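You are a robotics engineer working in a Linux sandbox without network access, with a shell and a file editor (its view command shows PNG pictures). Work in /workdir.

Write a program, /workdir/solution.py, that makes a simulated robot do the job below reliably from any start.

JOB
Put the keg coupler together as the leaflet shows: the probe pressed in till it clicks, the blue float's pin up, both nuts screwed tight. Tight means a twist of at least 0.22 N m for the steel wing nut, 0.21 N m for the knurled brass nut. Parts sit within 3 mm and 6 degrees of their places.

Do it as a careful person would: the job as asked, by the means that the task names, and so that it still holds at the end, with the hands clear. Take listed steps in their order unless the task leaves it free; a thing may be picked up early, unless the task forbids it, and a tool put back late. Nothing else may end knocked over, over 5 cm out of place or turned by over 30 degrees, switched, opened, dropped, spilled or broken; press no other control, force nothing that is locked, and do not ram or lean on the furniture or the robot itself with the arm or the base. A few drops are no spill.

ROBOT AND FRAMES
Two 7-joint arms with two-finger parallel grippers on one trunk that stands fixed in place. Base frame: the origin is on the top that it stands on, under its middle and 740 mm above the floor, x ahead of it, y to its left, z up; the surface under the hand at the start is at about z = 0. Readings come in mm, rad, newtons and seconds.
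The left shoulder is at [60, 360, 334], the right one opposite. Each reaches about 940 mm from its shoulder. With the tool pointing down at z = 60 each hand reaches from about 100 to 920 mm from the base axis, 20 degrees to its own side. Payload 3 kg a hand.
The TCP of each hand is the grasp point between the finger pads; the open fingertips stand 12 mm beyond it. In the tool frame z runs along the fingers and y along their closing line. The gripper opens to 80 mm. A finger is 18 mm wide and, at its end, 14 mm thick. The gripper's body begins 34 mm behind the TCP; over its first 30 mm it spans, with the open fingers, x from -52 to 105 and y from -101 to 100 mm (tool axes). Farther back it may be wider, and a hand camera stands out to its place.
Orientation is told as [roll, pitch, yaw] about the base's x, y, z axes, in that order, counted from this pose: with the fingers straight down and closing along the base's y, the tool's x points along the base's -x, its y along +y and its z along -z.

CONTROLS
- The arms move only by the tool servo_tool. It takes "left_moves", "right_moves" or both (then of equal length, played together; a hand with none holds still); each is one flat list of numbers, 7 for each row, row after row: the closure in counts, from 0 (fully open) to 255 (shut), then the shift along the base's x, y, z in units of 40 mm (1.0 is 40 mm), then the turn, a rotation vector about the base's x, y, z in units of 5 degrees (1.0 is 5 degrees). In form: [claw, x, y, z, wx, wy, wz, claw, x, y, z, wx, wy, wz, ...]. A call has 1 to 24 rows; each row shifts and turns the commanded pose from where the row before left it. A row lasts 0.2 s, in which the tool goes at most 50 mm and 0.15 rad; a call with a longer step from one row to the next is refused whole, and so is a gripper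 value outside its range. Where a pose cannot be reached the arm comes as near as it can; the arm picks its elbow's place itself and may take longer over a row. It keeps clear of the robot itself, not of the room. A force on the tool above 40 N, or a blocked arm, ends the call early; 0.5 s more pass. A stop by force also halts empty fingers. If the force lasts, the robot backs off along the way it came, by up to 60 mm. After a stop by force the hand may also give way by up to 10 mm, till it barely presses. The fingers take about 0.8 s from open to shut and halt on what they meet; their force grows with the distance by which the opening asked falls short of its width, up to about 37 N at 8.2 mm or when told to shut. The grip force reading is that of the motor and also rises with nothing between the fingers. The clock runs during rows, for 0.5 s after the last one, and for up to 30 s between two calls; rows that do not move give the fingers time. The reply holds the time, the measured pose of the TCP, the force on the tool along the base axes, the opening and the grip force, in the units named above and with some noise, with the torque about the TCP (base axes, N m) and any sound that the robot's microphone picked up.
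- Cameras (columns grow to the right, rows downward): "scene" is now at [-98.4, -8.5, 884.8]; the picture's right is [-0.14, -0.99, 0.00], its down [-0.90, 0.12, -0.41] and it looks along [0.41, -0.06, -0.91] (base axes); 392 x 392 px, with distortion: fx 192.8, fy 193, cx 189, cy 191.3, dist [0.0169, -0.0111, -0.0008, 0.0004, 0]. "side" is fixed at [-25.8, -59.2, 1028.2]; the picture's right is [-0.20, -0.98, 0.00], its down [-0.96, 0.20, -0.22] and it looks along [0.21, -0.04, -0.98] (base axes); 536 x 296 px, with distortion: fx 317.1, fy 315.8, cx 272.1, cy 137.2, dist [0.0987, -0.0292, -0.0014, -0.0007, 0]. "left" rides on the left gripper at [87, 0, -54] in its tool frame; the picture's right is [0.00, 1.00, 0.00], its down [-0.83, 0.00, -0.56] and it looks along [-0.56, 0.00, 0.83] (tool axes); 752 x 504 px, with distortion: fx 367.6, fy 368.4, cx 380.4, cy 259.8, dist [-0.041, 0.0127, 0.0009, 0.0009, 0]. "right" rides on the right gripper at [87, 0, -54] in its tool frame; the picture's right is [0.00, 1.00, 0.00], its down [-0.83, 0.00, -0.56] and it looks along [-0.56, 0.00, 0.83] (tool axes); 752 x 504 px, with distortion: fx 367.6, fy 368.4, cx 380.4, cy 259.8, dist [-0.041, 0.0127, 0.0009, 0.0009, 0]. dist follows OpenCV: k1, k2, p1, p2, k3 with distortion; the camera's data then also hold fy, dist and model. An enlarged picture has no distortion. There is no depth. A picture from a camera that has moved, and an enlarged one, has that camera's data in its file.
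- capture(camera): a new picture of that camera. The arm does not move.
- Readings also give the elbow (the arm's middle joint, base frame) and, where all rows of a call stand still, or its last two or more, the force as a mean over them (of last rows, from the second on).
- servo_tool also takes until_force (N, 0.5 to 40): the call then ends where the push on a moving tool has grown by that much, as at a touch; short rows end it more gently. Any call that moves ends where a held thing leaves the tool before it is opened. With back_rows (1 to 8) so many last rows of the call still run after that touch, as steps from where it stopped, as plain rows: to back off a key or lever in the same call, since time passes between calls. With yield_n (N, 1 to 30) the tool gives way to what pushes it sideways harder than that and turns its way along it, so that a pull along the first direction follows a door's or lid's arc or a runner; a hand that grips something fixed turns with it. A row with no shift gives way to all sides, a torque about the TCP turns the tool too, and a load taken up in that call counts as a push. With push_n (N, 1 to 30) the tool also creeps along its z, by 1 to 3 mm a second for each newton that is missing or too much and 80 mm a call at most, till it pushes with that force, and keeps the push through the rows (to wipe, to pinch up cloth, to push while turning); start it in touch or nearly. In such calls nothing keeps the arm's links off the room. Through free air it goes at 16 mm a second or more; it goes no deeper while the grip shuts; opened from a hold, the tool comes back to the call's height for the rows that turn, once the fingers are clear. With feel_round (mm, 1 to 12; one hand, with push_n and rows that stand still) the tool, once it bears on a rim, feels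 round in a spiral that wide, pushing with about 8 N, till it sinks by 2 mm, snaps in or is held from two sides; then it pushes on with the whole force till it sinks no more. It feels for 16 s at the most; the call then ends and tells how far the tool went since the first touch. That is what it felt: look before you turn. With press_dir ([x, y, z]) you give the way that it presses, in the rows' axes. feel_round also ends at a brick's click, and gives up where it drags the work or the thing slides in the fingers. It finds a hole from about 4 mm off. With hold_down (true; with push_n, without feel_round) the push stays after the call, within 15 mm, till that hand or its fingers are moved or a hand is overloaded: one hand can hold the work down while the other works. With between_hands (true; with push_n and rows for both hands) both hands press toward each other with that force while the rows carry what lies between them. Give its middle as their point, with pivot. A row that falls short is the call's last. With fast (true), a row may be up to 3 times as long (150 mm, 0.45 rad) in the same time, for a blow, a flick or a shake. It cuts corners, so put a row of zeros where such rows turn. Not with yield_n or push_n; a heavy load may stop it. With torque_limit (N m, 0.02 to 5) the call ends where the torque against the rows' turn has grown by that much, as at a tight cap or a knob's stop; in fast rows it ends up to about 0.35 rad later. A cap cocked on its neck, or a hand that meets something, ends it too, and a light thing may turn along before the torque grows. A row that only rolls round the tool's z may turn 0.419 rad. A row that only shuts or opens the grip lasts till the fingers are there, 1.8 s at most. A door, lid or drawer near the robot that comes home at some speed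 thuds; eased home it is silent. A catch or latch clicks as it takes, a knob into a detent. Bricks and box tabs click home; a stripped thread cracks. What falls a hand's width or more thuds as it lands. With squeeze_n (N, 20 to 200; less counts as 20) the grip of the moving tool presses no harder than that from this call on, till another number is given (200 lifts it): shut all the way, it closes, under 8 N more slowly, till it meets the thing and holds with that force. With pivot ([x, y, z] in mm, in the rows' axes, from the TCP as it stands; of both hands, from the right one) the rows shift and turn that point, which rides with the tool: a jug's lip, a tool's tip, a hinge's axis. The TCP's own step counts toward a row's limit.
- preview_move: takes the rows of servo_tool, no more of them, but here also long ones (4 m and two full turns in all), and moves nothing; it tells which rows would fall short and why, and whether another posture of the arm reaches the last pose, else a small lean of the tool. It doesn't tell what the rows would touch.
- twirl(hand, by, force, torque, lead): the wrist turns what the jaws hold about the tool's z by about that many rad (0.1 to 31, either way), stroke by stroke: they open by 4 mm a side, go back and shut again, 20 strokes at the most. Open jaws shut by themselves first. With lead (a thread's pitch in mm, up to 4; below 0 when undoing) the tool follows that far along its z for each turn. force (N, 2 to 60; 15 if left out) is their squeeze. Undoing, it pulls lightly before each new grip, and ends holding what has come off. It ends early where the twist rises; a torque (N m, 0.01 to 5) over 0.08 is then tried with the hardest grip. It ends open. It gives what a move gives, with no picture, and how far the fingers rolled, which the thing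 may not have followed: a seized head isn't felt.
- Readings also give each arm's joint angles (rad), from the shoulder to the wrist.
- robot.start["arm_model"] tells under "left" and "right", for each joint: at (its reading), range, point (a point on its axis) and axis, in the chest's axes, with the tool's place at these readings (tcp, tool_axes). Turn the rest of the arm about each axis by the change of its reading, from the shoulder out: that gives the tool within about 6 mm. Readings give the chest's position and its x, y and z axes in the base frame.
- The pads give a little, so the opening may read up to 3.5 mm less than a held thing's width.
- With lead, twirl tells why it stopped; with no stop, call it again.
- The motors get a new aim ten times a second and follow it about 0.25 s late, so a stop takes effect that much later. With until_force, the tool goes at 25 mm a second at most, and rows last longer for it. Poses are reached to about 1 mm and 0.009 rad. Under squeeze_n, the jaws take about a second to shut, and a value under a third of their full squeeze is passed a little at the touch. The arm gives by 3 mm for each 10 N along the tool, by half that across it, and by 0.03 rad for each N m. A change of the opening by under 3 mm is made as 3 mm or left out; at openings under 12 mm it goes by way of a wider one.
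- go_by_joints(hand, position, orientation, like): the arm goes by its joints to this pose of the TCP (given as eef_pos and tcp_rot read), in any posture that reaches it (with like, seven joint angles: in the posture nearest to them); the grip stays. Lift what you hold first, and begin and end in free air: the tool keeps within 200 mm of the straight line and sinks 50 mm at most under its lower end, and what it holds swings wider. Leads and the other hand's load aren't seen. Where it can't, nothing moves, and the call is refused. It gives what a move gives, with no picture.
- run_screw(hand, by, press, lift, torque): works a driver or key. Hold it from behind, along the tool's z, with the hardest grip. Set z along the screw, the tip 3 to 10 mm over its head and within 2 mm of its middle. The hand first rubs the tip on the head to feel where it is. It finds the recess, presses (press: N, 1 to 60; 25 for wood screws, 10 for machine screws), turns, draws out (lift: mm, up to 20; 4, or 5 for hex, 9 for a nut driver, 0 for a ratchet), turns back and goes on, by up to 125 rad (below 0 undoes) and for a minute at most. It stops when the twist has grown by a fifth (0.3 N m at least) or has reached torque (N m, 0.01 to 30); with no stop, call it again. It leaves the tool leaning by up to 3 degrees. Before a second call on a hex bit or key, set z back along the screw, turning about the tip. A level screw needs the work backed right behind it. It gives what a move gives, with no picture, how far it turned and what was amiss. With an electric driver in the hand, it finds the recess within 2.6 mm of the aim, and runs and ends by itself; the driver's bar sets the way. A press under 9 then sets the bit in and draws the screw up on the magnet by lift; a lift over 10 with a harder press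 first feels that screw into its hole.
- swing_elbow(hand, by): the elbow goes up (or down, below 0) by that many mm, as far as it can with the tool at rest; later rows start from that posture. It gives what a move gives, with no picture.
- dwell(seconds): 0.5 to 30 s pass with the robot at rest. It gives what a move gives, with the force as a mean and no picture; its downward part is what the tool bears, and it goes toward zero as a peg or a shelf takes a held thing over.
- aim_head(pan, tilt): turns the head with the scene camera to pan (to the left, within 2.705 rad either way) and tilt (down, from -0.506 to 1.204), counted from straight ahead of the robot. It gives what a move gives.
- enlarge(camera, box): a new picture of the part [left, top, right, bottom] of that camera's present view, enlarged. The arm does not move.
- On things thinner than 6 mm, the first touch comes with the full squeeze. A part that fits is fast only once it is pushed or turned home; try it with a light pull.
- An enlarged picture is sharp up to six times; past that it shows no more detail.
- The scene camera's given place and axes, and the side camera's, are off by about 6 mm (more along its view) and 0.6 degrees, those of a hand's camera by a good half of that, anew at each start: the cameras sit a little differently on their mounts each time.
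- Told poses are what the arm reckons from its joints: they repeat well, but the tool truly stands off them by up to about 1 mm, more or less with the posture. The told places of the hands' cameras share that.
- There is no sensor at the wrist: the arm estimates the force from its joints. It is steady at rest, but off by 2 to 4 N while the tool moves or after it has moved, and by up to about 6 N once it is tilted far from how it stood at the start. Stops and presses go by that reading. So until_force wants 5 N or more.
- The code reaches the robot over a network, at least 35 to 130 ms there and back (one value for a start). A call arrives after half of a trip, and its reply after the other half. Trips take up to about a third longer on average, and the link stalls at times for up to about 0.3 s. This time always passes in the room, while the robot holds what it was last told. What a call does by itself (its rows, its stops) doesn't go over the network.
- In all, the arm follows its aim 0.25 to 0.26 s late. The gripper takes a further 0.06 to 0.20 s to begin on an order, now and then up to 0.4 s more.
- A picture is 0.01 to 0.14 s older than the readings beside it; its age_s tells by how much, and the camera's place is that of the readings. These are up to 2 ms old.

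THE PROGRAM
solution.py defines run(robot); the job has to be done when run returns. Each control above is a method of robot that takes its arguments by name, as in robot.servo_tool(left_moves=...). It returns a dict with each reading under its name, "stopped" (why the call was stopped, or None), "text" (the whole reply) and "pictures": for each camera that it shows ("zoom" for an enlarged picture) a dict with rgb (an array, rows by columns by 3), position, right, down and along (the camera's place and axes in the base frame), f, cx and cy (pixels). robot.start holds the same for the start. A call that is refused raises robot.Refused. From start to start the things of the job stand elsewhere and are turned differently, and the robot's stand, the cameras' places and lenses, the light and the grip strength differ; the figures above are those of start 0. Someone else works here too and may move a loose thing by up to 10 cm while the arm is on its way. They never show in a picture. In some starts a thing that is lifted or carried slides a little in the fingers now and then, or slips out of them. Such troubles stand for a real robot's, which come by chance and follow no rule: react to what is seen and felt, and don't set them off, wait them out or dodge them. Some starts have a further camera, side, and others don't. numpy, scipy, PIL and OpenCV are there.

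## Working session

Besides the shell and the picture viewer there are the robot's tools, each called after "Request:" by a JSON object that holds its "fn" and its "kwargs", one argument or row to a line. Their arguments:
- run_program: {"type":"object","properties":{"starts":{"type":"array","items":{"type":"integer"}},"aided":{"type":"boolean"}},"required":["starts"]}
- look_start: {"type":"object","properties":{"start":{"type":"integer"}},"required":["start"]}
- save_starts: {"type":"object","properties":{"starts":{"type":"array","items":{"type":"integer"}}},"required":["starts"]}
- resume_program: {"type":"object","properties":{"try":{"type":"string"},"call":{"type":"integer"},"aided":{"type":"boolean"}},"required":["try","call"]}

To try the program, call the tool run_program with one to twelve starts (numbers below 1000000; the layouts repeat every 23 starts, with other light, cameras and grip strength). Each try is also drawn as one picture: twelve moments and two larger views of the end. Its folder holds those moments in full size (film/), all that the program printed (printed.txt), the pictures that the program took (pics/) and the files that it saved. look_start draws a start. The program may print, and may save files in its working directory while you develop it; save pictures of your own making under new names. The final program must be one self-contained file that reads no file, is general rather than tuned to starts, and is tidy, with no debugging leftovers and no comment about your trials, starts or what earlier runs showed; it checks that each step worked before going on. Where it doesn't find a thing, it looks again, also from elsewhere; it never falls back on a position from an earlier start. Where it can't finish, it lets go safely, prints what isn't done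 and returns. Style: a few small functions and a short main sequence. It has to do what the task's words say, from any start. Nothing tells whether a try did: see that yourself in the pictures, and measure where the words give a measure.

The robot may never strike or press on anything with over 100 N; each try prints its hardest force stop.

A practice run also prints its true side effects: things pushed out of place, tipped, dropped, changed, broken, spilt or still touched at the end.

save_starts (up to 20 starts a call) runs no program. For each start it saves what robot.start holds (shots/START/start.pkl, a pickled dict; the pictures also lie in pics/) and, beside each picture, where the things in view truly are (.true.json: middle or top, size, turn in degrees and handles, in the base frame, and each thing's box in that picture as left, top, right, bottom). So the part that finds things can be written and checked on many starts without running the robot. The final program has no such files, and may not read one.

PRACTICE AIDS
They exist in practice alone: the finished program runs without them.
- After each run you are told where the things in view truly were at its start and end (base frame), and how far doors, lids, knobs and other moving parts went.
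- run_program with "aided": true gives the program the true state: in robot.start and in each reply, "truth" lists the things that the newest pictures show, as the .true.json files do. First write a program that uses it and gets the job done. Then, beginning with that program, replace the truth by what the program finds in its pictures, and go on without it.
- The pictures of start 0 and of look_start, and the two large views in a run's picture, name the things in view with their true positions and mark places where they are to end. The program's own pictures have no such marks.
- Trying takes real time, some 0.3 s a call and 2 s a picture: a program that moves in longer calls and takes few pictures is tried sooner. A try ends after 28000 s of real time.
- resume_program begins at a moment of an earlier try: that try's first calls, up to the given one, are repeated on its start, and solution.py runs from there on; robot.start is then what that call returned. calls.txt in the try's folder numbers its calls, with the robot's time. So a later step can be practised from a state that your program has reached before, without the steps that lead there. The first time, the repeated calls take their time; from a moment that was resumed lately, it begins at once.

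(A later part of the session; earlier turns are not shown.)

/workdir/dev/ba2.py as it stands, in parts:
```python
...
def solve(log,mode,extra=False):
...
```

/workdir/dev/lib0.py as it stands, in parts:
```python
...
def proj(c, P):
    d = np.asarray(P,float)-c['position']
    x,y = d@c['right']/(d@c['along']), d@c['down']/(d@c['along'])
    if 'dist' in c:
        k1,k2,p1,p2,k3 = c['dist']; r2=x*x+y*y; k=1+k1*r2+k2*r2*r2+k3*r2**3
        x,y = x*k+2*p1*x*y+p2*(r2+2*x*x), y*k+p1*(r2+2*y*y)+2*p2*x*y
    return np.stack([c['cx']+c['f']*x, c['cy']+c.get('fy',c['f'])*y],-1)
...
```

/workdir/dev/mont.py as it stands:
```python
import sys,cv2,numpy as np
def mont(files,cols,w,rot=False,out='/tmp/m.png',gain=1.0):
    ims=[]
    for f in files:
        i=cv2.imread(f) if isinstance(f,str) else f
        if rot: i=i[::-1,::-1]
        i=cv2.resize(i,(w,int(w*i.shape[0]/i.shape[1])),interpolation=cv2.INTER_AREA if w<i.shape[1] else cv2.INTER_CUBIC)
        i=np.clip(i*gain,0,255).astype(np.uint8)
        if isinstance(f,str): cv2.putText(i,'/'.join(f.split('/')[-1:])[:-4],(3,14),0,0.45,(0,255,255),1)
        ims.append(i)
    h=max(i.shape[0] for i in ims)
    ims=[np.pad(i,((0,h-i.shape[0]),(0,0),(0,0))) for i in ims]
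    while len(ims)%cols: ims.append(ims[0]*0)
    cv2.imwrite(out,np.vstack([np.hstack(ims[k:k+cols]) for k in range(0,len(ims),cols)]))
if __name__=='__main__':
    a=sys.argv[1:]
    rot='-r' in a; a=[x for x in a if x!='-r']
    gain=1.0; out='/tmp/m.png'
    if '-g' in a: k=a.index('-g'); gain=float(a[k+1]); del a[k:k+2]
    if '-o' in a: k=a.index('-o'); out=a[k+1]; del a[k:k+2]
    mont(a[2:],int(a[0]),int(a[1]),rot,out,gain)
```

View /tmp/m1.png

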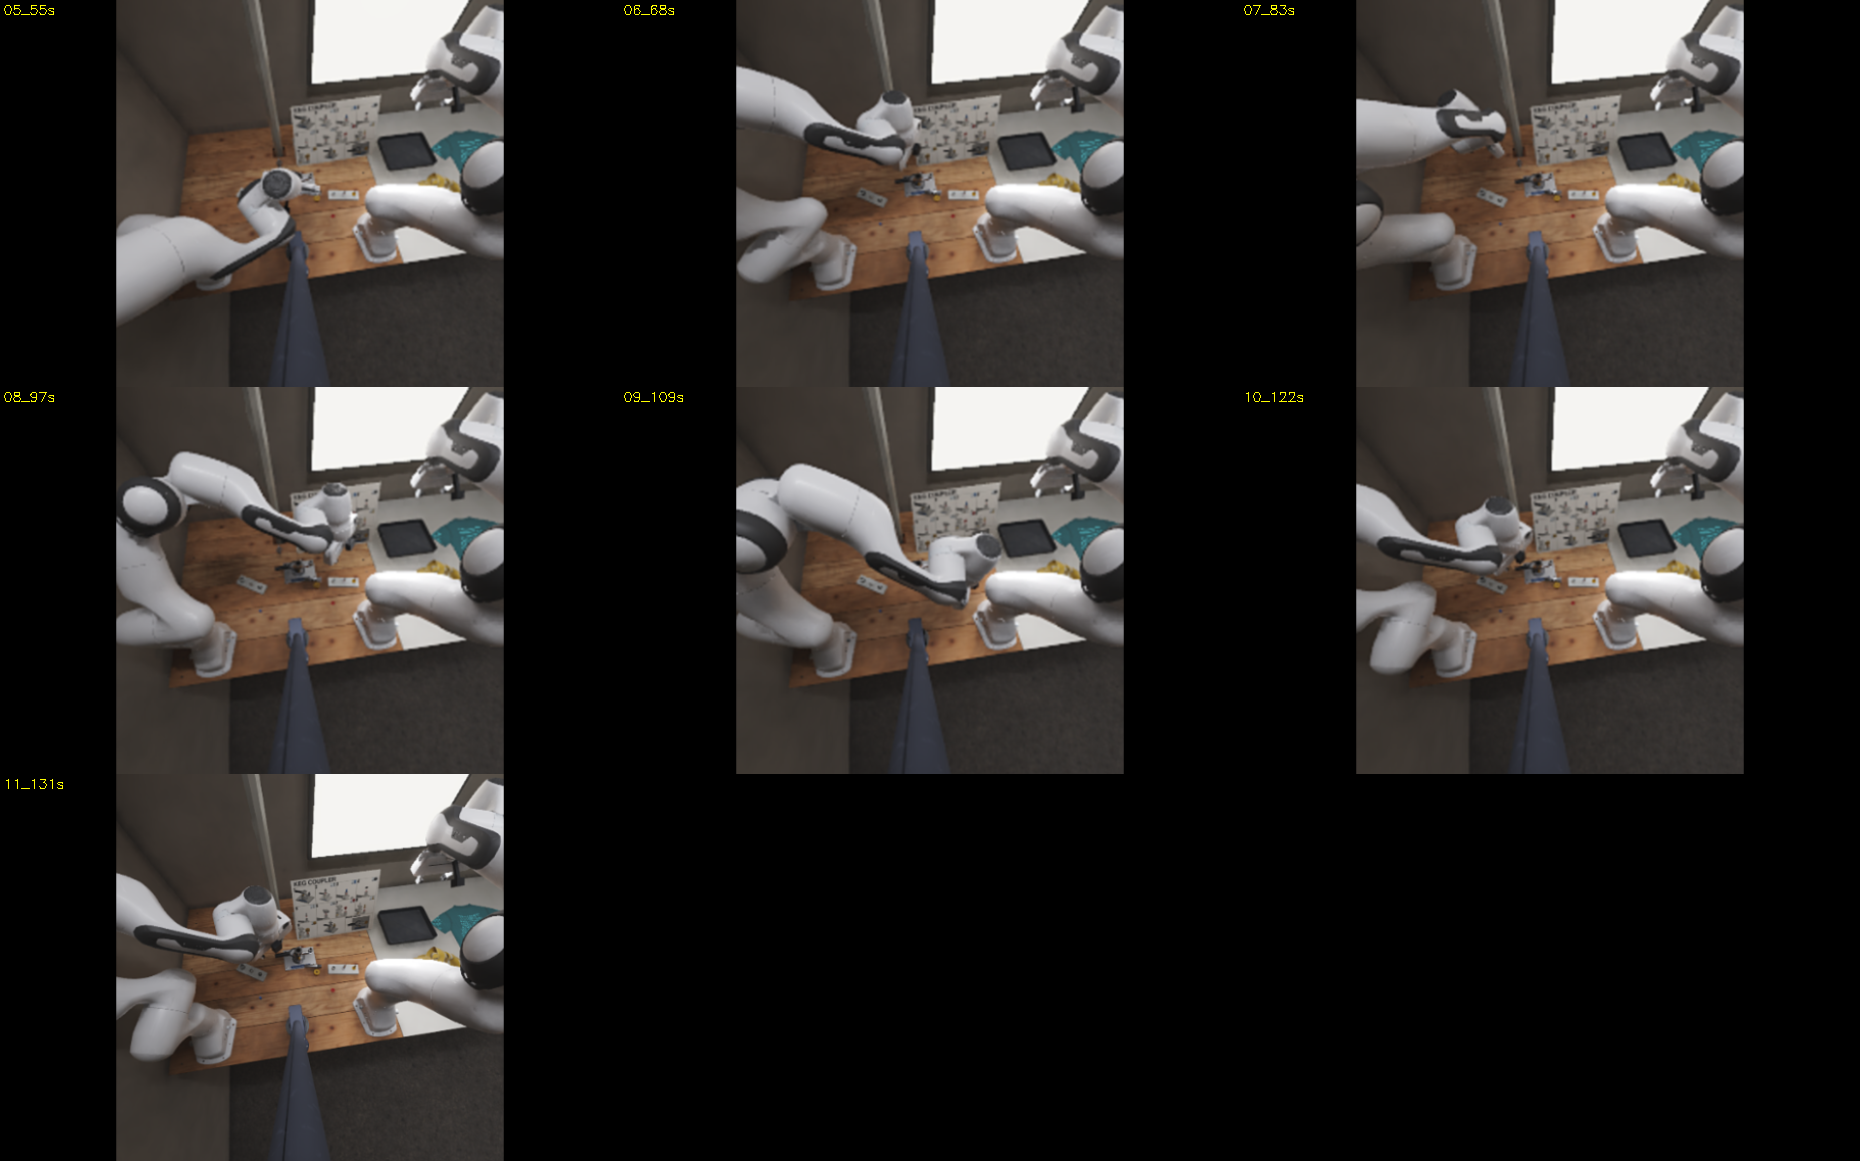

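```bash
cd /workdir/runs/007_start0; python3 - <<'EOF'
import pickle,sys,cv2
sys.path.insert(0,'/workdir/dev')
from mont import mont
log=pickle.load(open('log.pkl','rb'))
def get(tags):
    o=[]
    for i,c in enumerate(log):
        if c.get('tag') in tags:
            im=c['rgb'][::-1,::-1,::-1].copy(); cv2.putText(im,f"{i} {c['tag']}",(5,20),0,0.7,(0,255,255),2); o.append(im)
    return o
mont(get(('coupler','top','gas')),3,640,out='/tmp/m1.png')
mont(get(('probe','bnut','wnut','stail','btail')),3,640,out='/tmp/m2.png')
mont(get(('valve','float','seal','gash','beerh')),3,640,out='/tmp/m3.png')
EOF
```

```text
(no output)
```

View /tmp/m1.png

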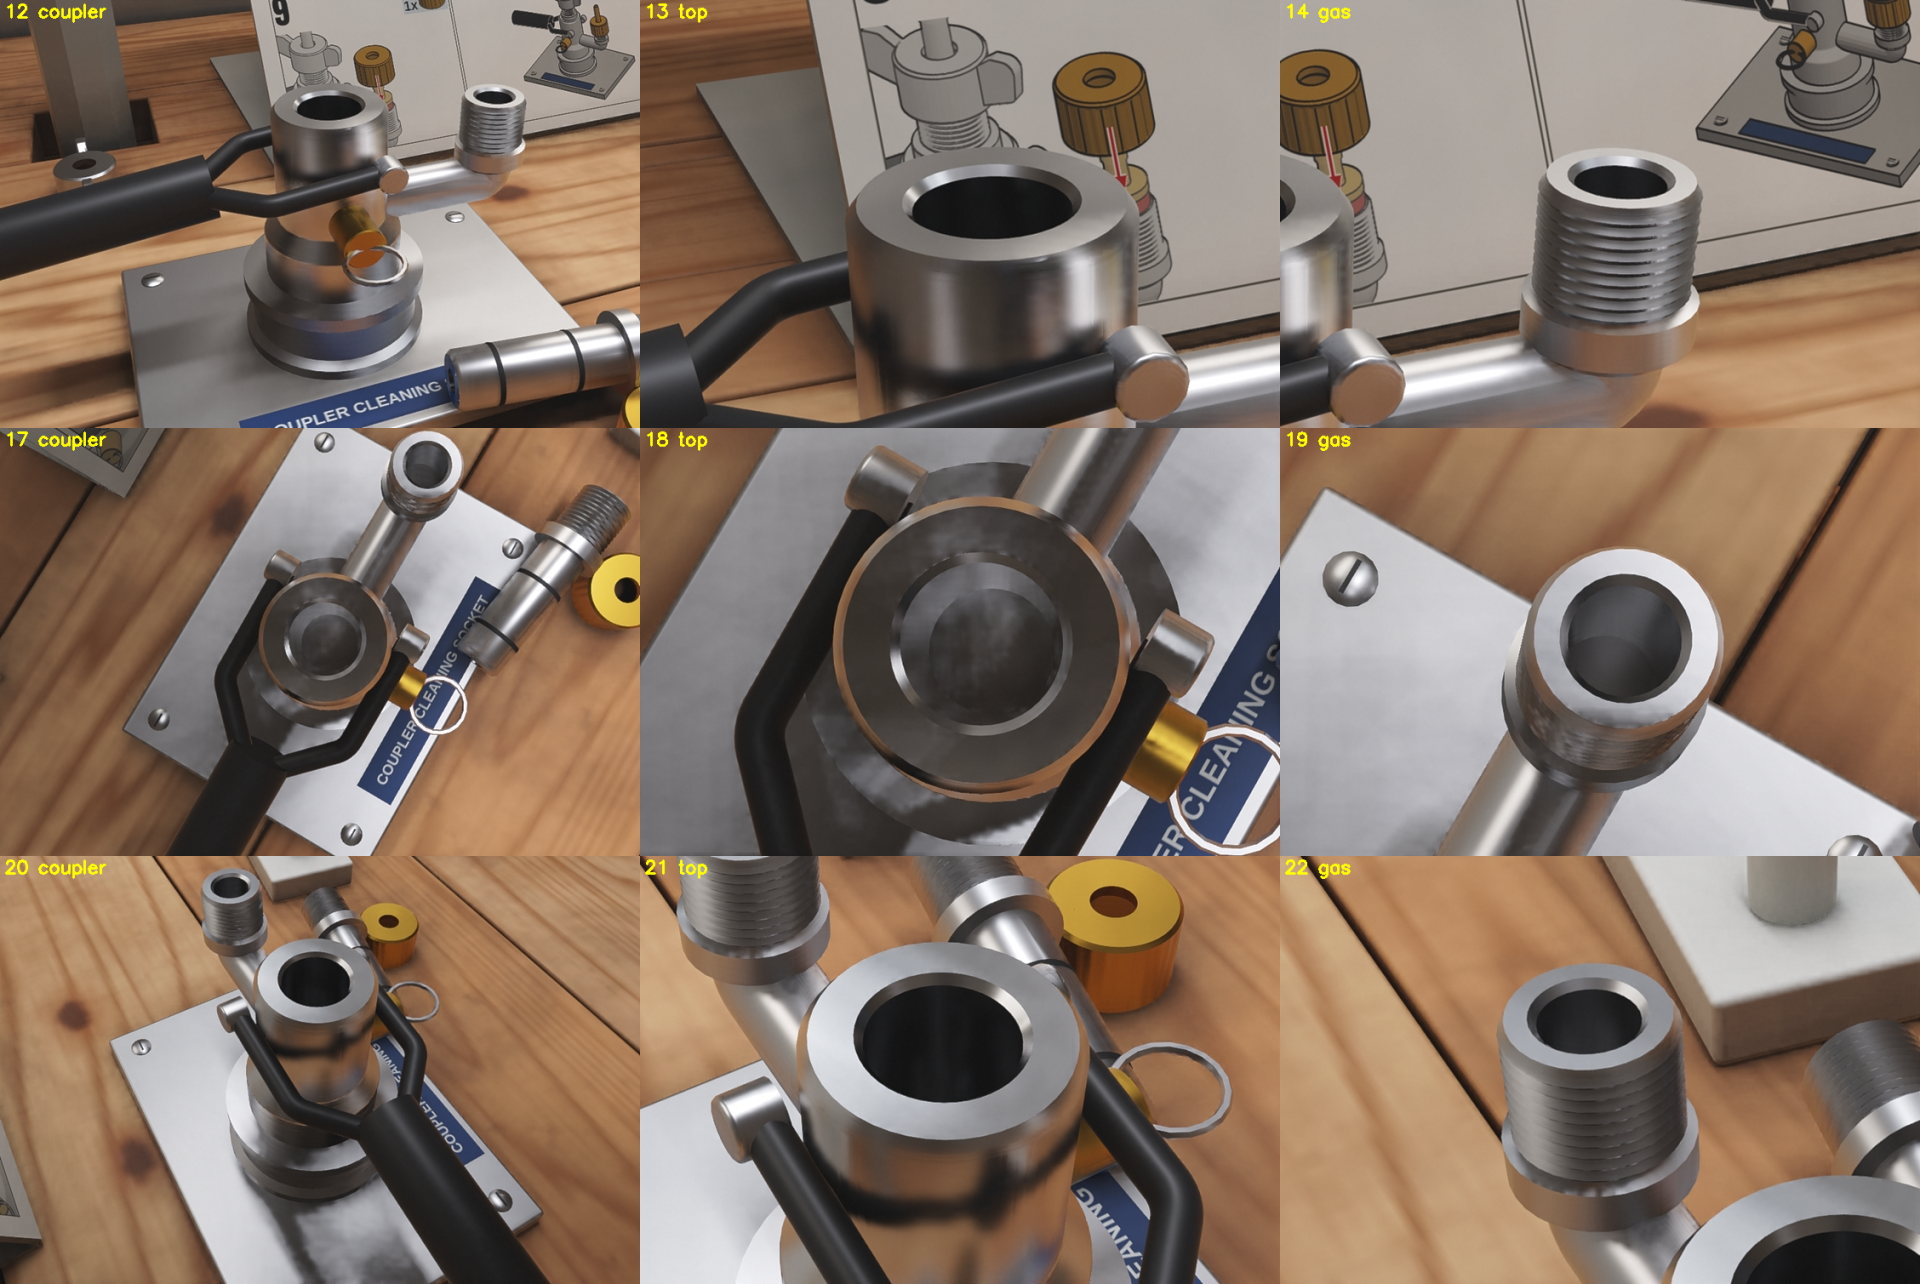

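View /tmp/m2.png

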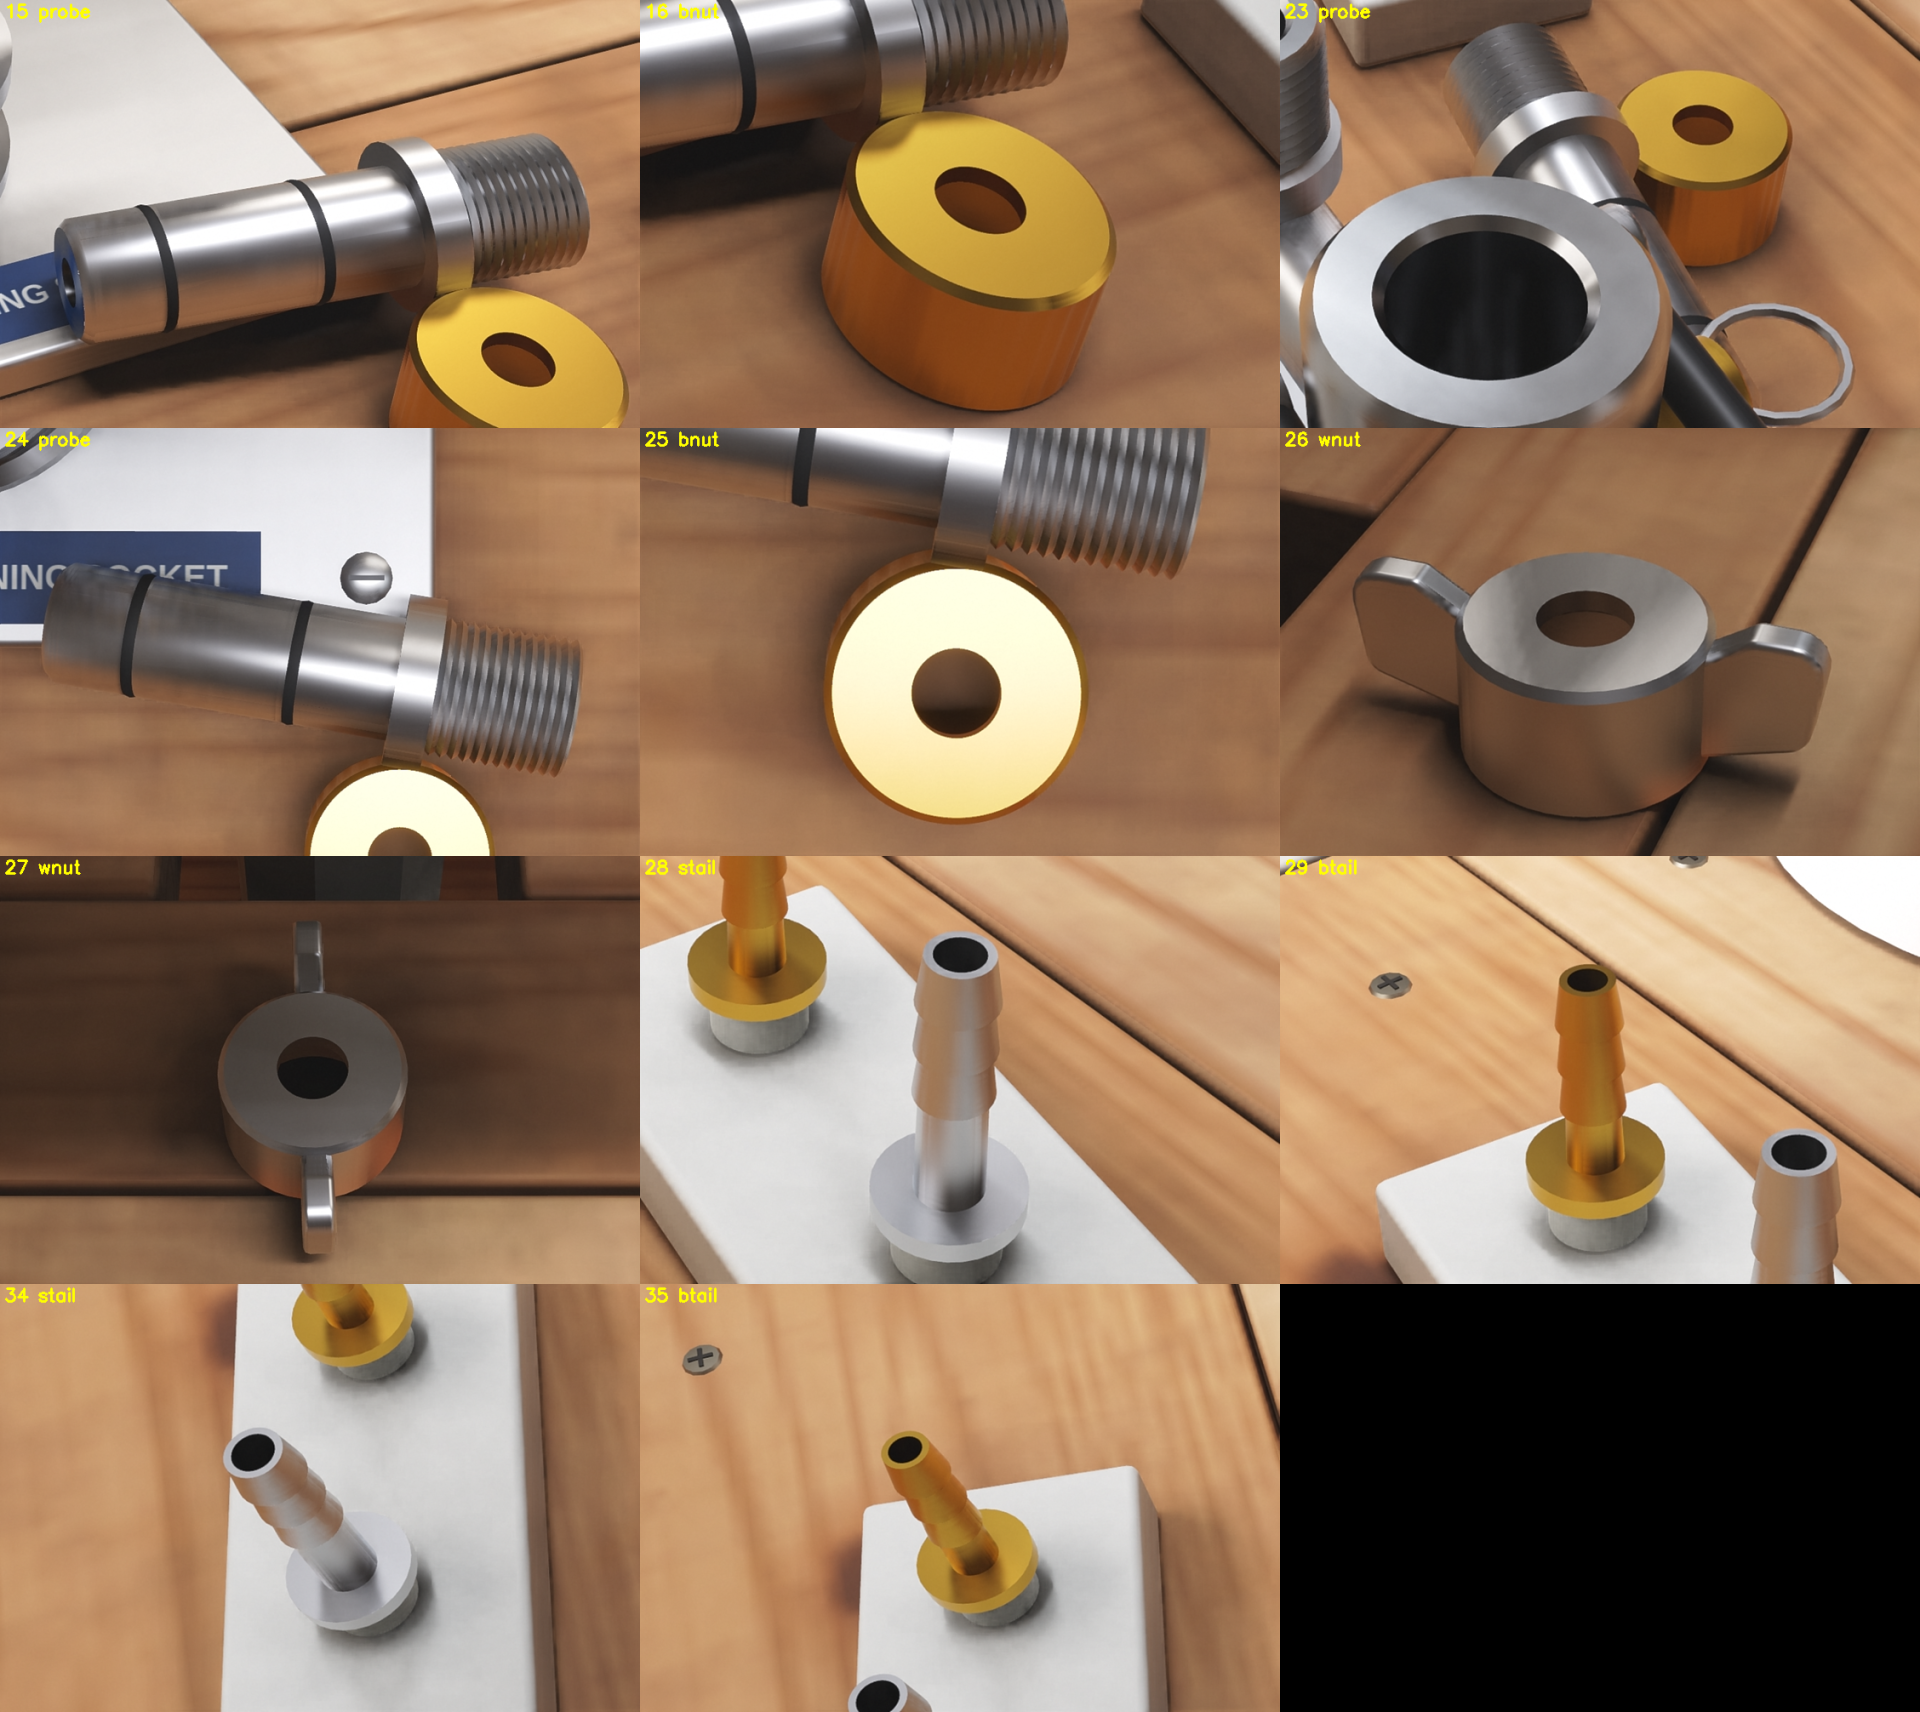

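View /tmp/m3.png

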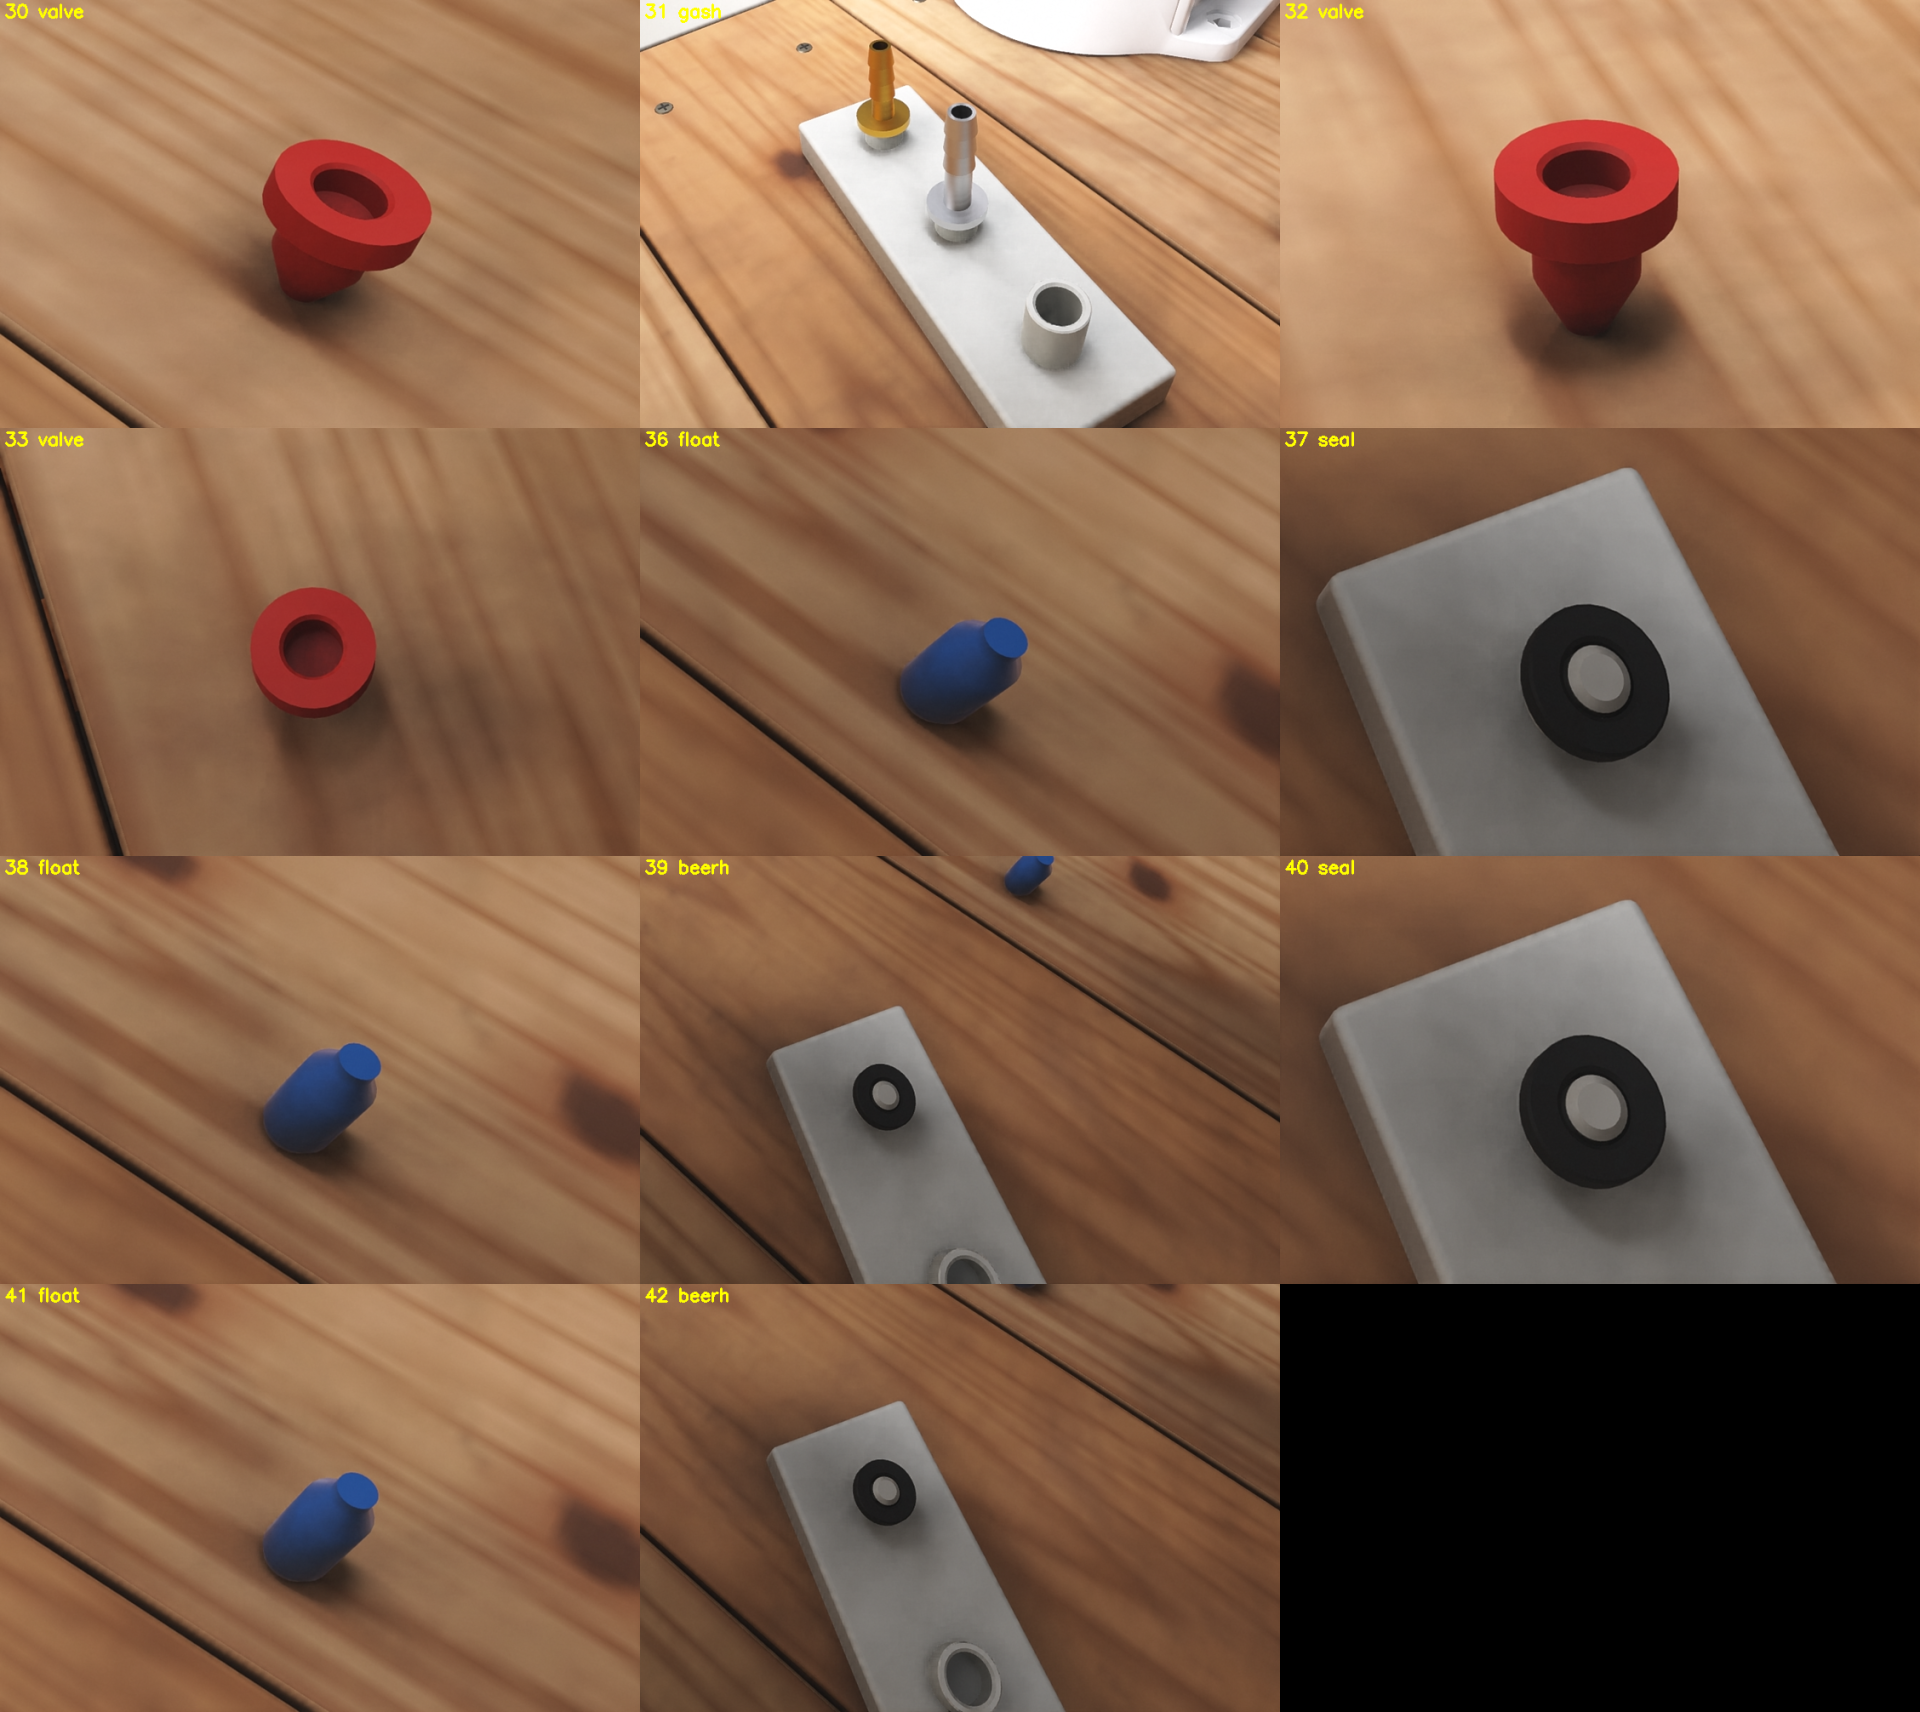

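```bash
cd /workdir; sed -i 's/^for idx in.*/for idx in ([0,1,2,3,4,5,6,7,8],[0,1,2,3],[1,4,5],[1,4,5,6],[0,1,3,7],[1,2,3,6]):/' dev/ba2.py; OMP_NUM_THREADS=1 python3 dev/ba2.py runs/007_start0/log.pkl
```

```text
cam 9 shift [-2.63 -2.66 -2.13] rot [-1.53  2.28  0.33] [-0.14  0.53  0.23] 0.079
5.412673234939575
[[-0.01  0.12  0.18  0.16 -0.07 -0.13  0.09 -0.02 -0.06]
 [-0.08  0.16  0.3   0.04 -0.11  0.44 -0.08  0.18  0.05]
 [ 0.23  0.27  0.29 -0.26  0.26 -0.17  0.3  -0.06  0.33]] 0.07478714840752743
tool 9 shift [-3.1  -2.69 -1.87] rot [-1.29  2.6   0.4 ] [0.08 0.38 0.25] 0.089
5.333911180496216
[[-0.04  0.11  0.4   0.18  0.1   0.04  0.21  0.18 -0.05]
 [ 0.06 -0.31  0.34  0.3   0.19  0.04  0.38  0.77  0.19]
 [-0.04  0.14  0.06 -0.31  0.3   0.17  0.27  0.11  0.6 ]] 0.08088574319013528
[0, 1, 2, 3, 4, 5, 6, 7, 8]
cam 9 shift [-3.54 -2.56 -0.33] rot [-1.75  2.28 -0.32] [-0.22] 0.077
[0, 1, 2, 3]
cam 4 shift [-2.71 -3.42 -1.05] rot [-1.61  2.69 -0.16] [-0.42] 0.06
[1, 4, 5]
cam 3 shift [-2.23 -4.27 -3.95] rot [-0.71  3.28 -0.26] [-0.37] 0.063
[1, 4, 5, 6]
cam 4 shift [-2.95 -2.34 -0.4 ] rot [-2.07  2.07  0.09] [-0.3] 0.062
[0, 1, 3, 7]
cam 4 shift [-4.23 -2.25 -0.52] rot [-1.6   2.42 -0.31] [0.58] 0.071
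[1, 2, 3, 6]
cam 4 shift [-2.89 -2.3  -1.28] rot [-1.71  2.01  0.24] [-0.12] 0.061
```

```bash
cd /workdir; cat > dev/meas.py <<'EOF'
import sys; sys.path.insert(0,'/workdir/dev')
from lib0 import *
from mont import mont
MOUNT=np.array([[0,1,0],[-.8267,0,-.5625],[-.5625,0,.8267]]).T
log=pickle.load(open('/workdir/runs/007_start0/log.pkl','rb'))
def cam(c,shift=(-3.3,-2.55,-0.6),rot=(-1.72,2.28,-0.2)):
    M=Rot.from_matrix(np.stack([c['right'],c['down'],c['along']],1)).as_matrix(); p=c['position']+M@MOUNT.T@np.array(shift); M=M@Rot.from_rotvec(np.array(rot)/300).as_matrix()
    return dict(c,position=p,right=M[:,0],down=M[:,1],along=M[:,2])
def ray(c,u,v):
    u,v=c['rgb'].shape[1]-1-u*752/640, c['rgb'].shape[0]-1-v*752/640
    d=c['along']+c['right']*(u-c['cx'])/c['f']+c['down']*(v-c['cy'])/c['f']; return d/np.linalg.norm(d)
def tri(*obs):
    A=0;b=0
    for i,u,v in obs:
        c=cam(log[i]); d=ray(c,u,v); P=np.eye(3)-np.outer(d,d); A=A+P; b=b+P@c['position']
    return np.linalg.solve(A,b)
def ortho(c,O,U,V,ur,vr,s=12,lab=5):
    u=np.arange(ur[0],ur[1],1/s); v=np.arange(vr[1],vr[0],-1/s)
    G=np.array(O)+u[None,:,None]*np.array(U)+v[:,None,None]*np.array(V)
    uv=proj(c,G).astype(np.float32); im=cv2.remap(c['rgb'][...,::-1].copy(),uv[...,0],uv[...,1],cv2.INTER_CUBIC)
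    o=im.copy()
    for a in range(int(np.ceil(ur[0]/lab))*lab,int(ur[1])+1,lab):
        x=int(round((a-ur[0])*s)); cv2.line(o,(x,0),(x,im.shape[0]),(255,255,0),1); cv2.putText(im,str(a),(x+2,12),0,0.4,(0,255,0),1)
    for a in range(int(np.ceil(vr[0]/lab))*lab,int(vr[1])+1,lab):
        y=int(round((vr[1]-a)*s)); cv2.line(o,(0,y),(im.shape[1],y),(255,255,0),1); cv2.putText(im,str(a),(2,y-2),0,0.4,(0,255,0),1)
    return cv2.addWeighted(im,0.7,o,0.3,0)
def side(i,O,ur,vr,s=12,lab=5):
    c=cam(log[i]); d=np.array(O)-c['position']; U=np.cross(d,[0,0,1]); U/=np.linalg.norm(U)
    return ortho(c,[O[0],O[1],0],U,[0,0,1],ur,vr,s,lab)
def top(i,O,r,s=12,lab=5):
    return ortho(cam(log[i]),O,[0,-1,0],[1,0,0],(-r,r),(-r,r),s,lab)
if __name__=='__main__':
    T=tri((13,353,198),(18,341,215),(21,303,183)); G=tri((14,343,176),(19,348,210),(22,309,159)); print(T,G)
    ims=[top(18,T,25),top(19,G,25),top(17,[T[0],T[1],6],100,3,20),side(13,T,(-25,25),(60,110)),side(14,G,(-25,25),(50,100)),side(12,T,(-100,100),(-50,150),3,20)]
    mont(ims,3,600)
EOF
python3 dev/meas.py
```

```text
[330.16950649 -50.04869635  96.08437637] [ 330.00007117 -110.43050981   90.23775645]
```

View /tmp/m.png

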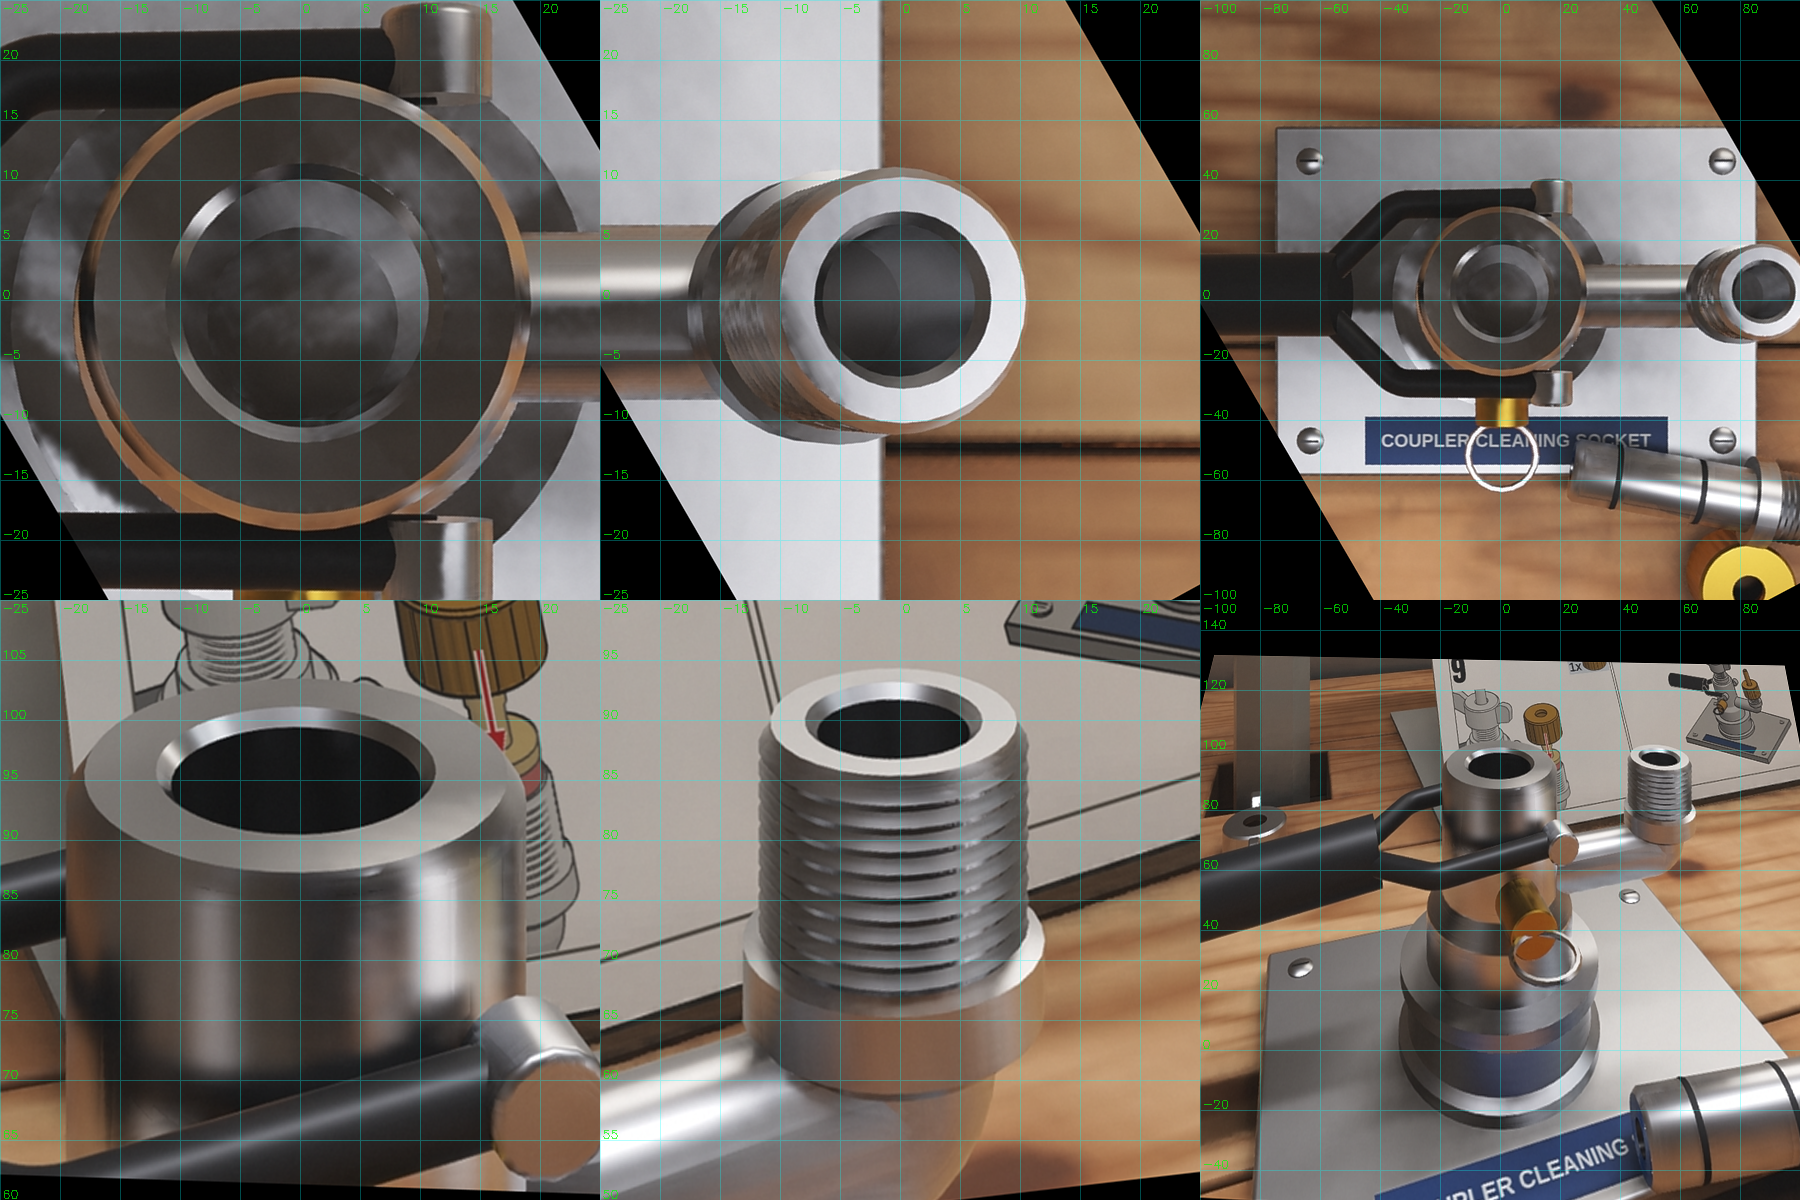

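```bash
cd /workdir; cat > dev/meas2.py <<'EOF'
from meas import *
V=tri((32,306,171),(33,313,220),(30,353,192)); print('valve',V)
S=tri((28,321,98),(34,253,168)); B=tri((29,308,123),(35,265,165)); print(S,B)
W=tri((26,305,190),(27,313,211)); N=tri((16,340,200),(25,316,265)); print(W,N)
def onz(i,u,v,z):
    c=cam(log[i]); d=ray(c,u,v); return c['position']+d*(z-c['position'][2])/d[2]
F=onz(36,365,210,26); E=onz(37,316,251,30); print(F,E)
a,b=onz(24,44,192,18.2),onz(24,570,279,22.5); print(a,b,np.linalg.norm(a-b))
U=(b-a)/np.linalg.norm(b-a); Vv=np.cross([0,0,1],U)
ims=[side(32,V,(-15,15),(-2,28),20),top(33,V,15,20),side(28,S,(-25,25),(20,70)),side(29,B,(-25,25),(15,65)),side(26,W,(-30,30),(-15,45),10),top(25,N,20,15),side(36,F,(-20,20),(-8,32),15),top(37,E,15,20),top(27,W,30,10)]
mont(ims,3,600,out='/tmp/m1.png')
cv2.imwrite('/tmp/m2.png',ortho(cam(log[24]),a,U,Vv,(-5,90),(-18,18),16))
EOF
cd dev; python3 meas2.py
```

```text
valve [ 136.05798373 -186.81304124   20.20311812]
[ 236.23787092 -260.89191864   65.69014719] [ 228.52082481 -310.42868401   58.75254751]
[469.47004421  34.78552871  17.79933121] [ 237.63077355 -128.13714001   19.2320676 ]
[149.81132652 153.94804059  26.        ] [263.45181202 146.66440892  30.        ]
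[276.52788266 -69.68211608  18.2       ] [ 262.72629735 -155.14158706   22.5       ] 86.67349616179726
```

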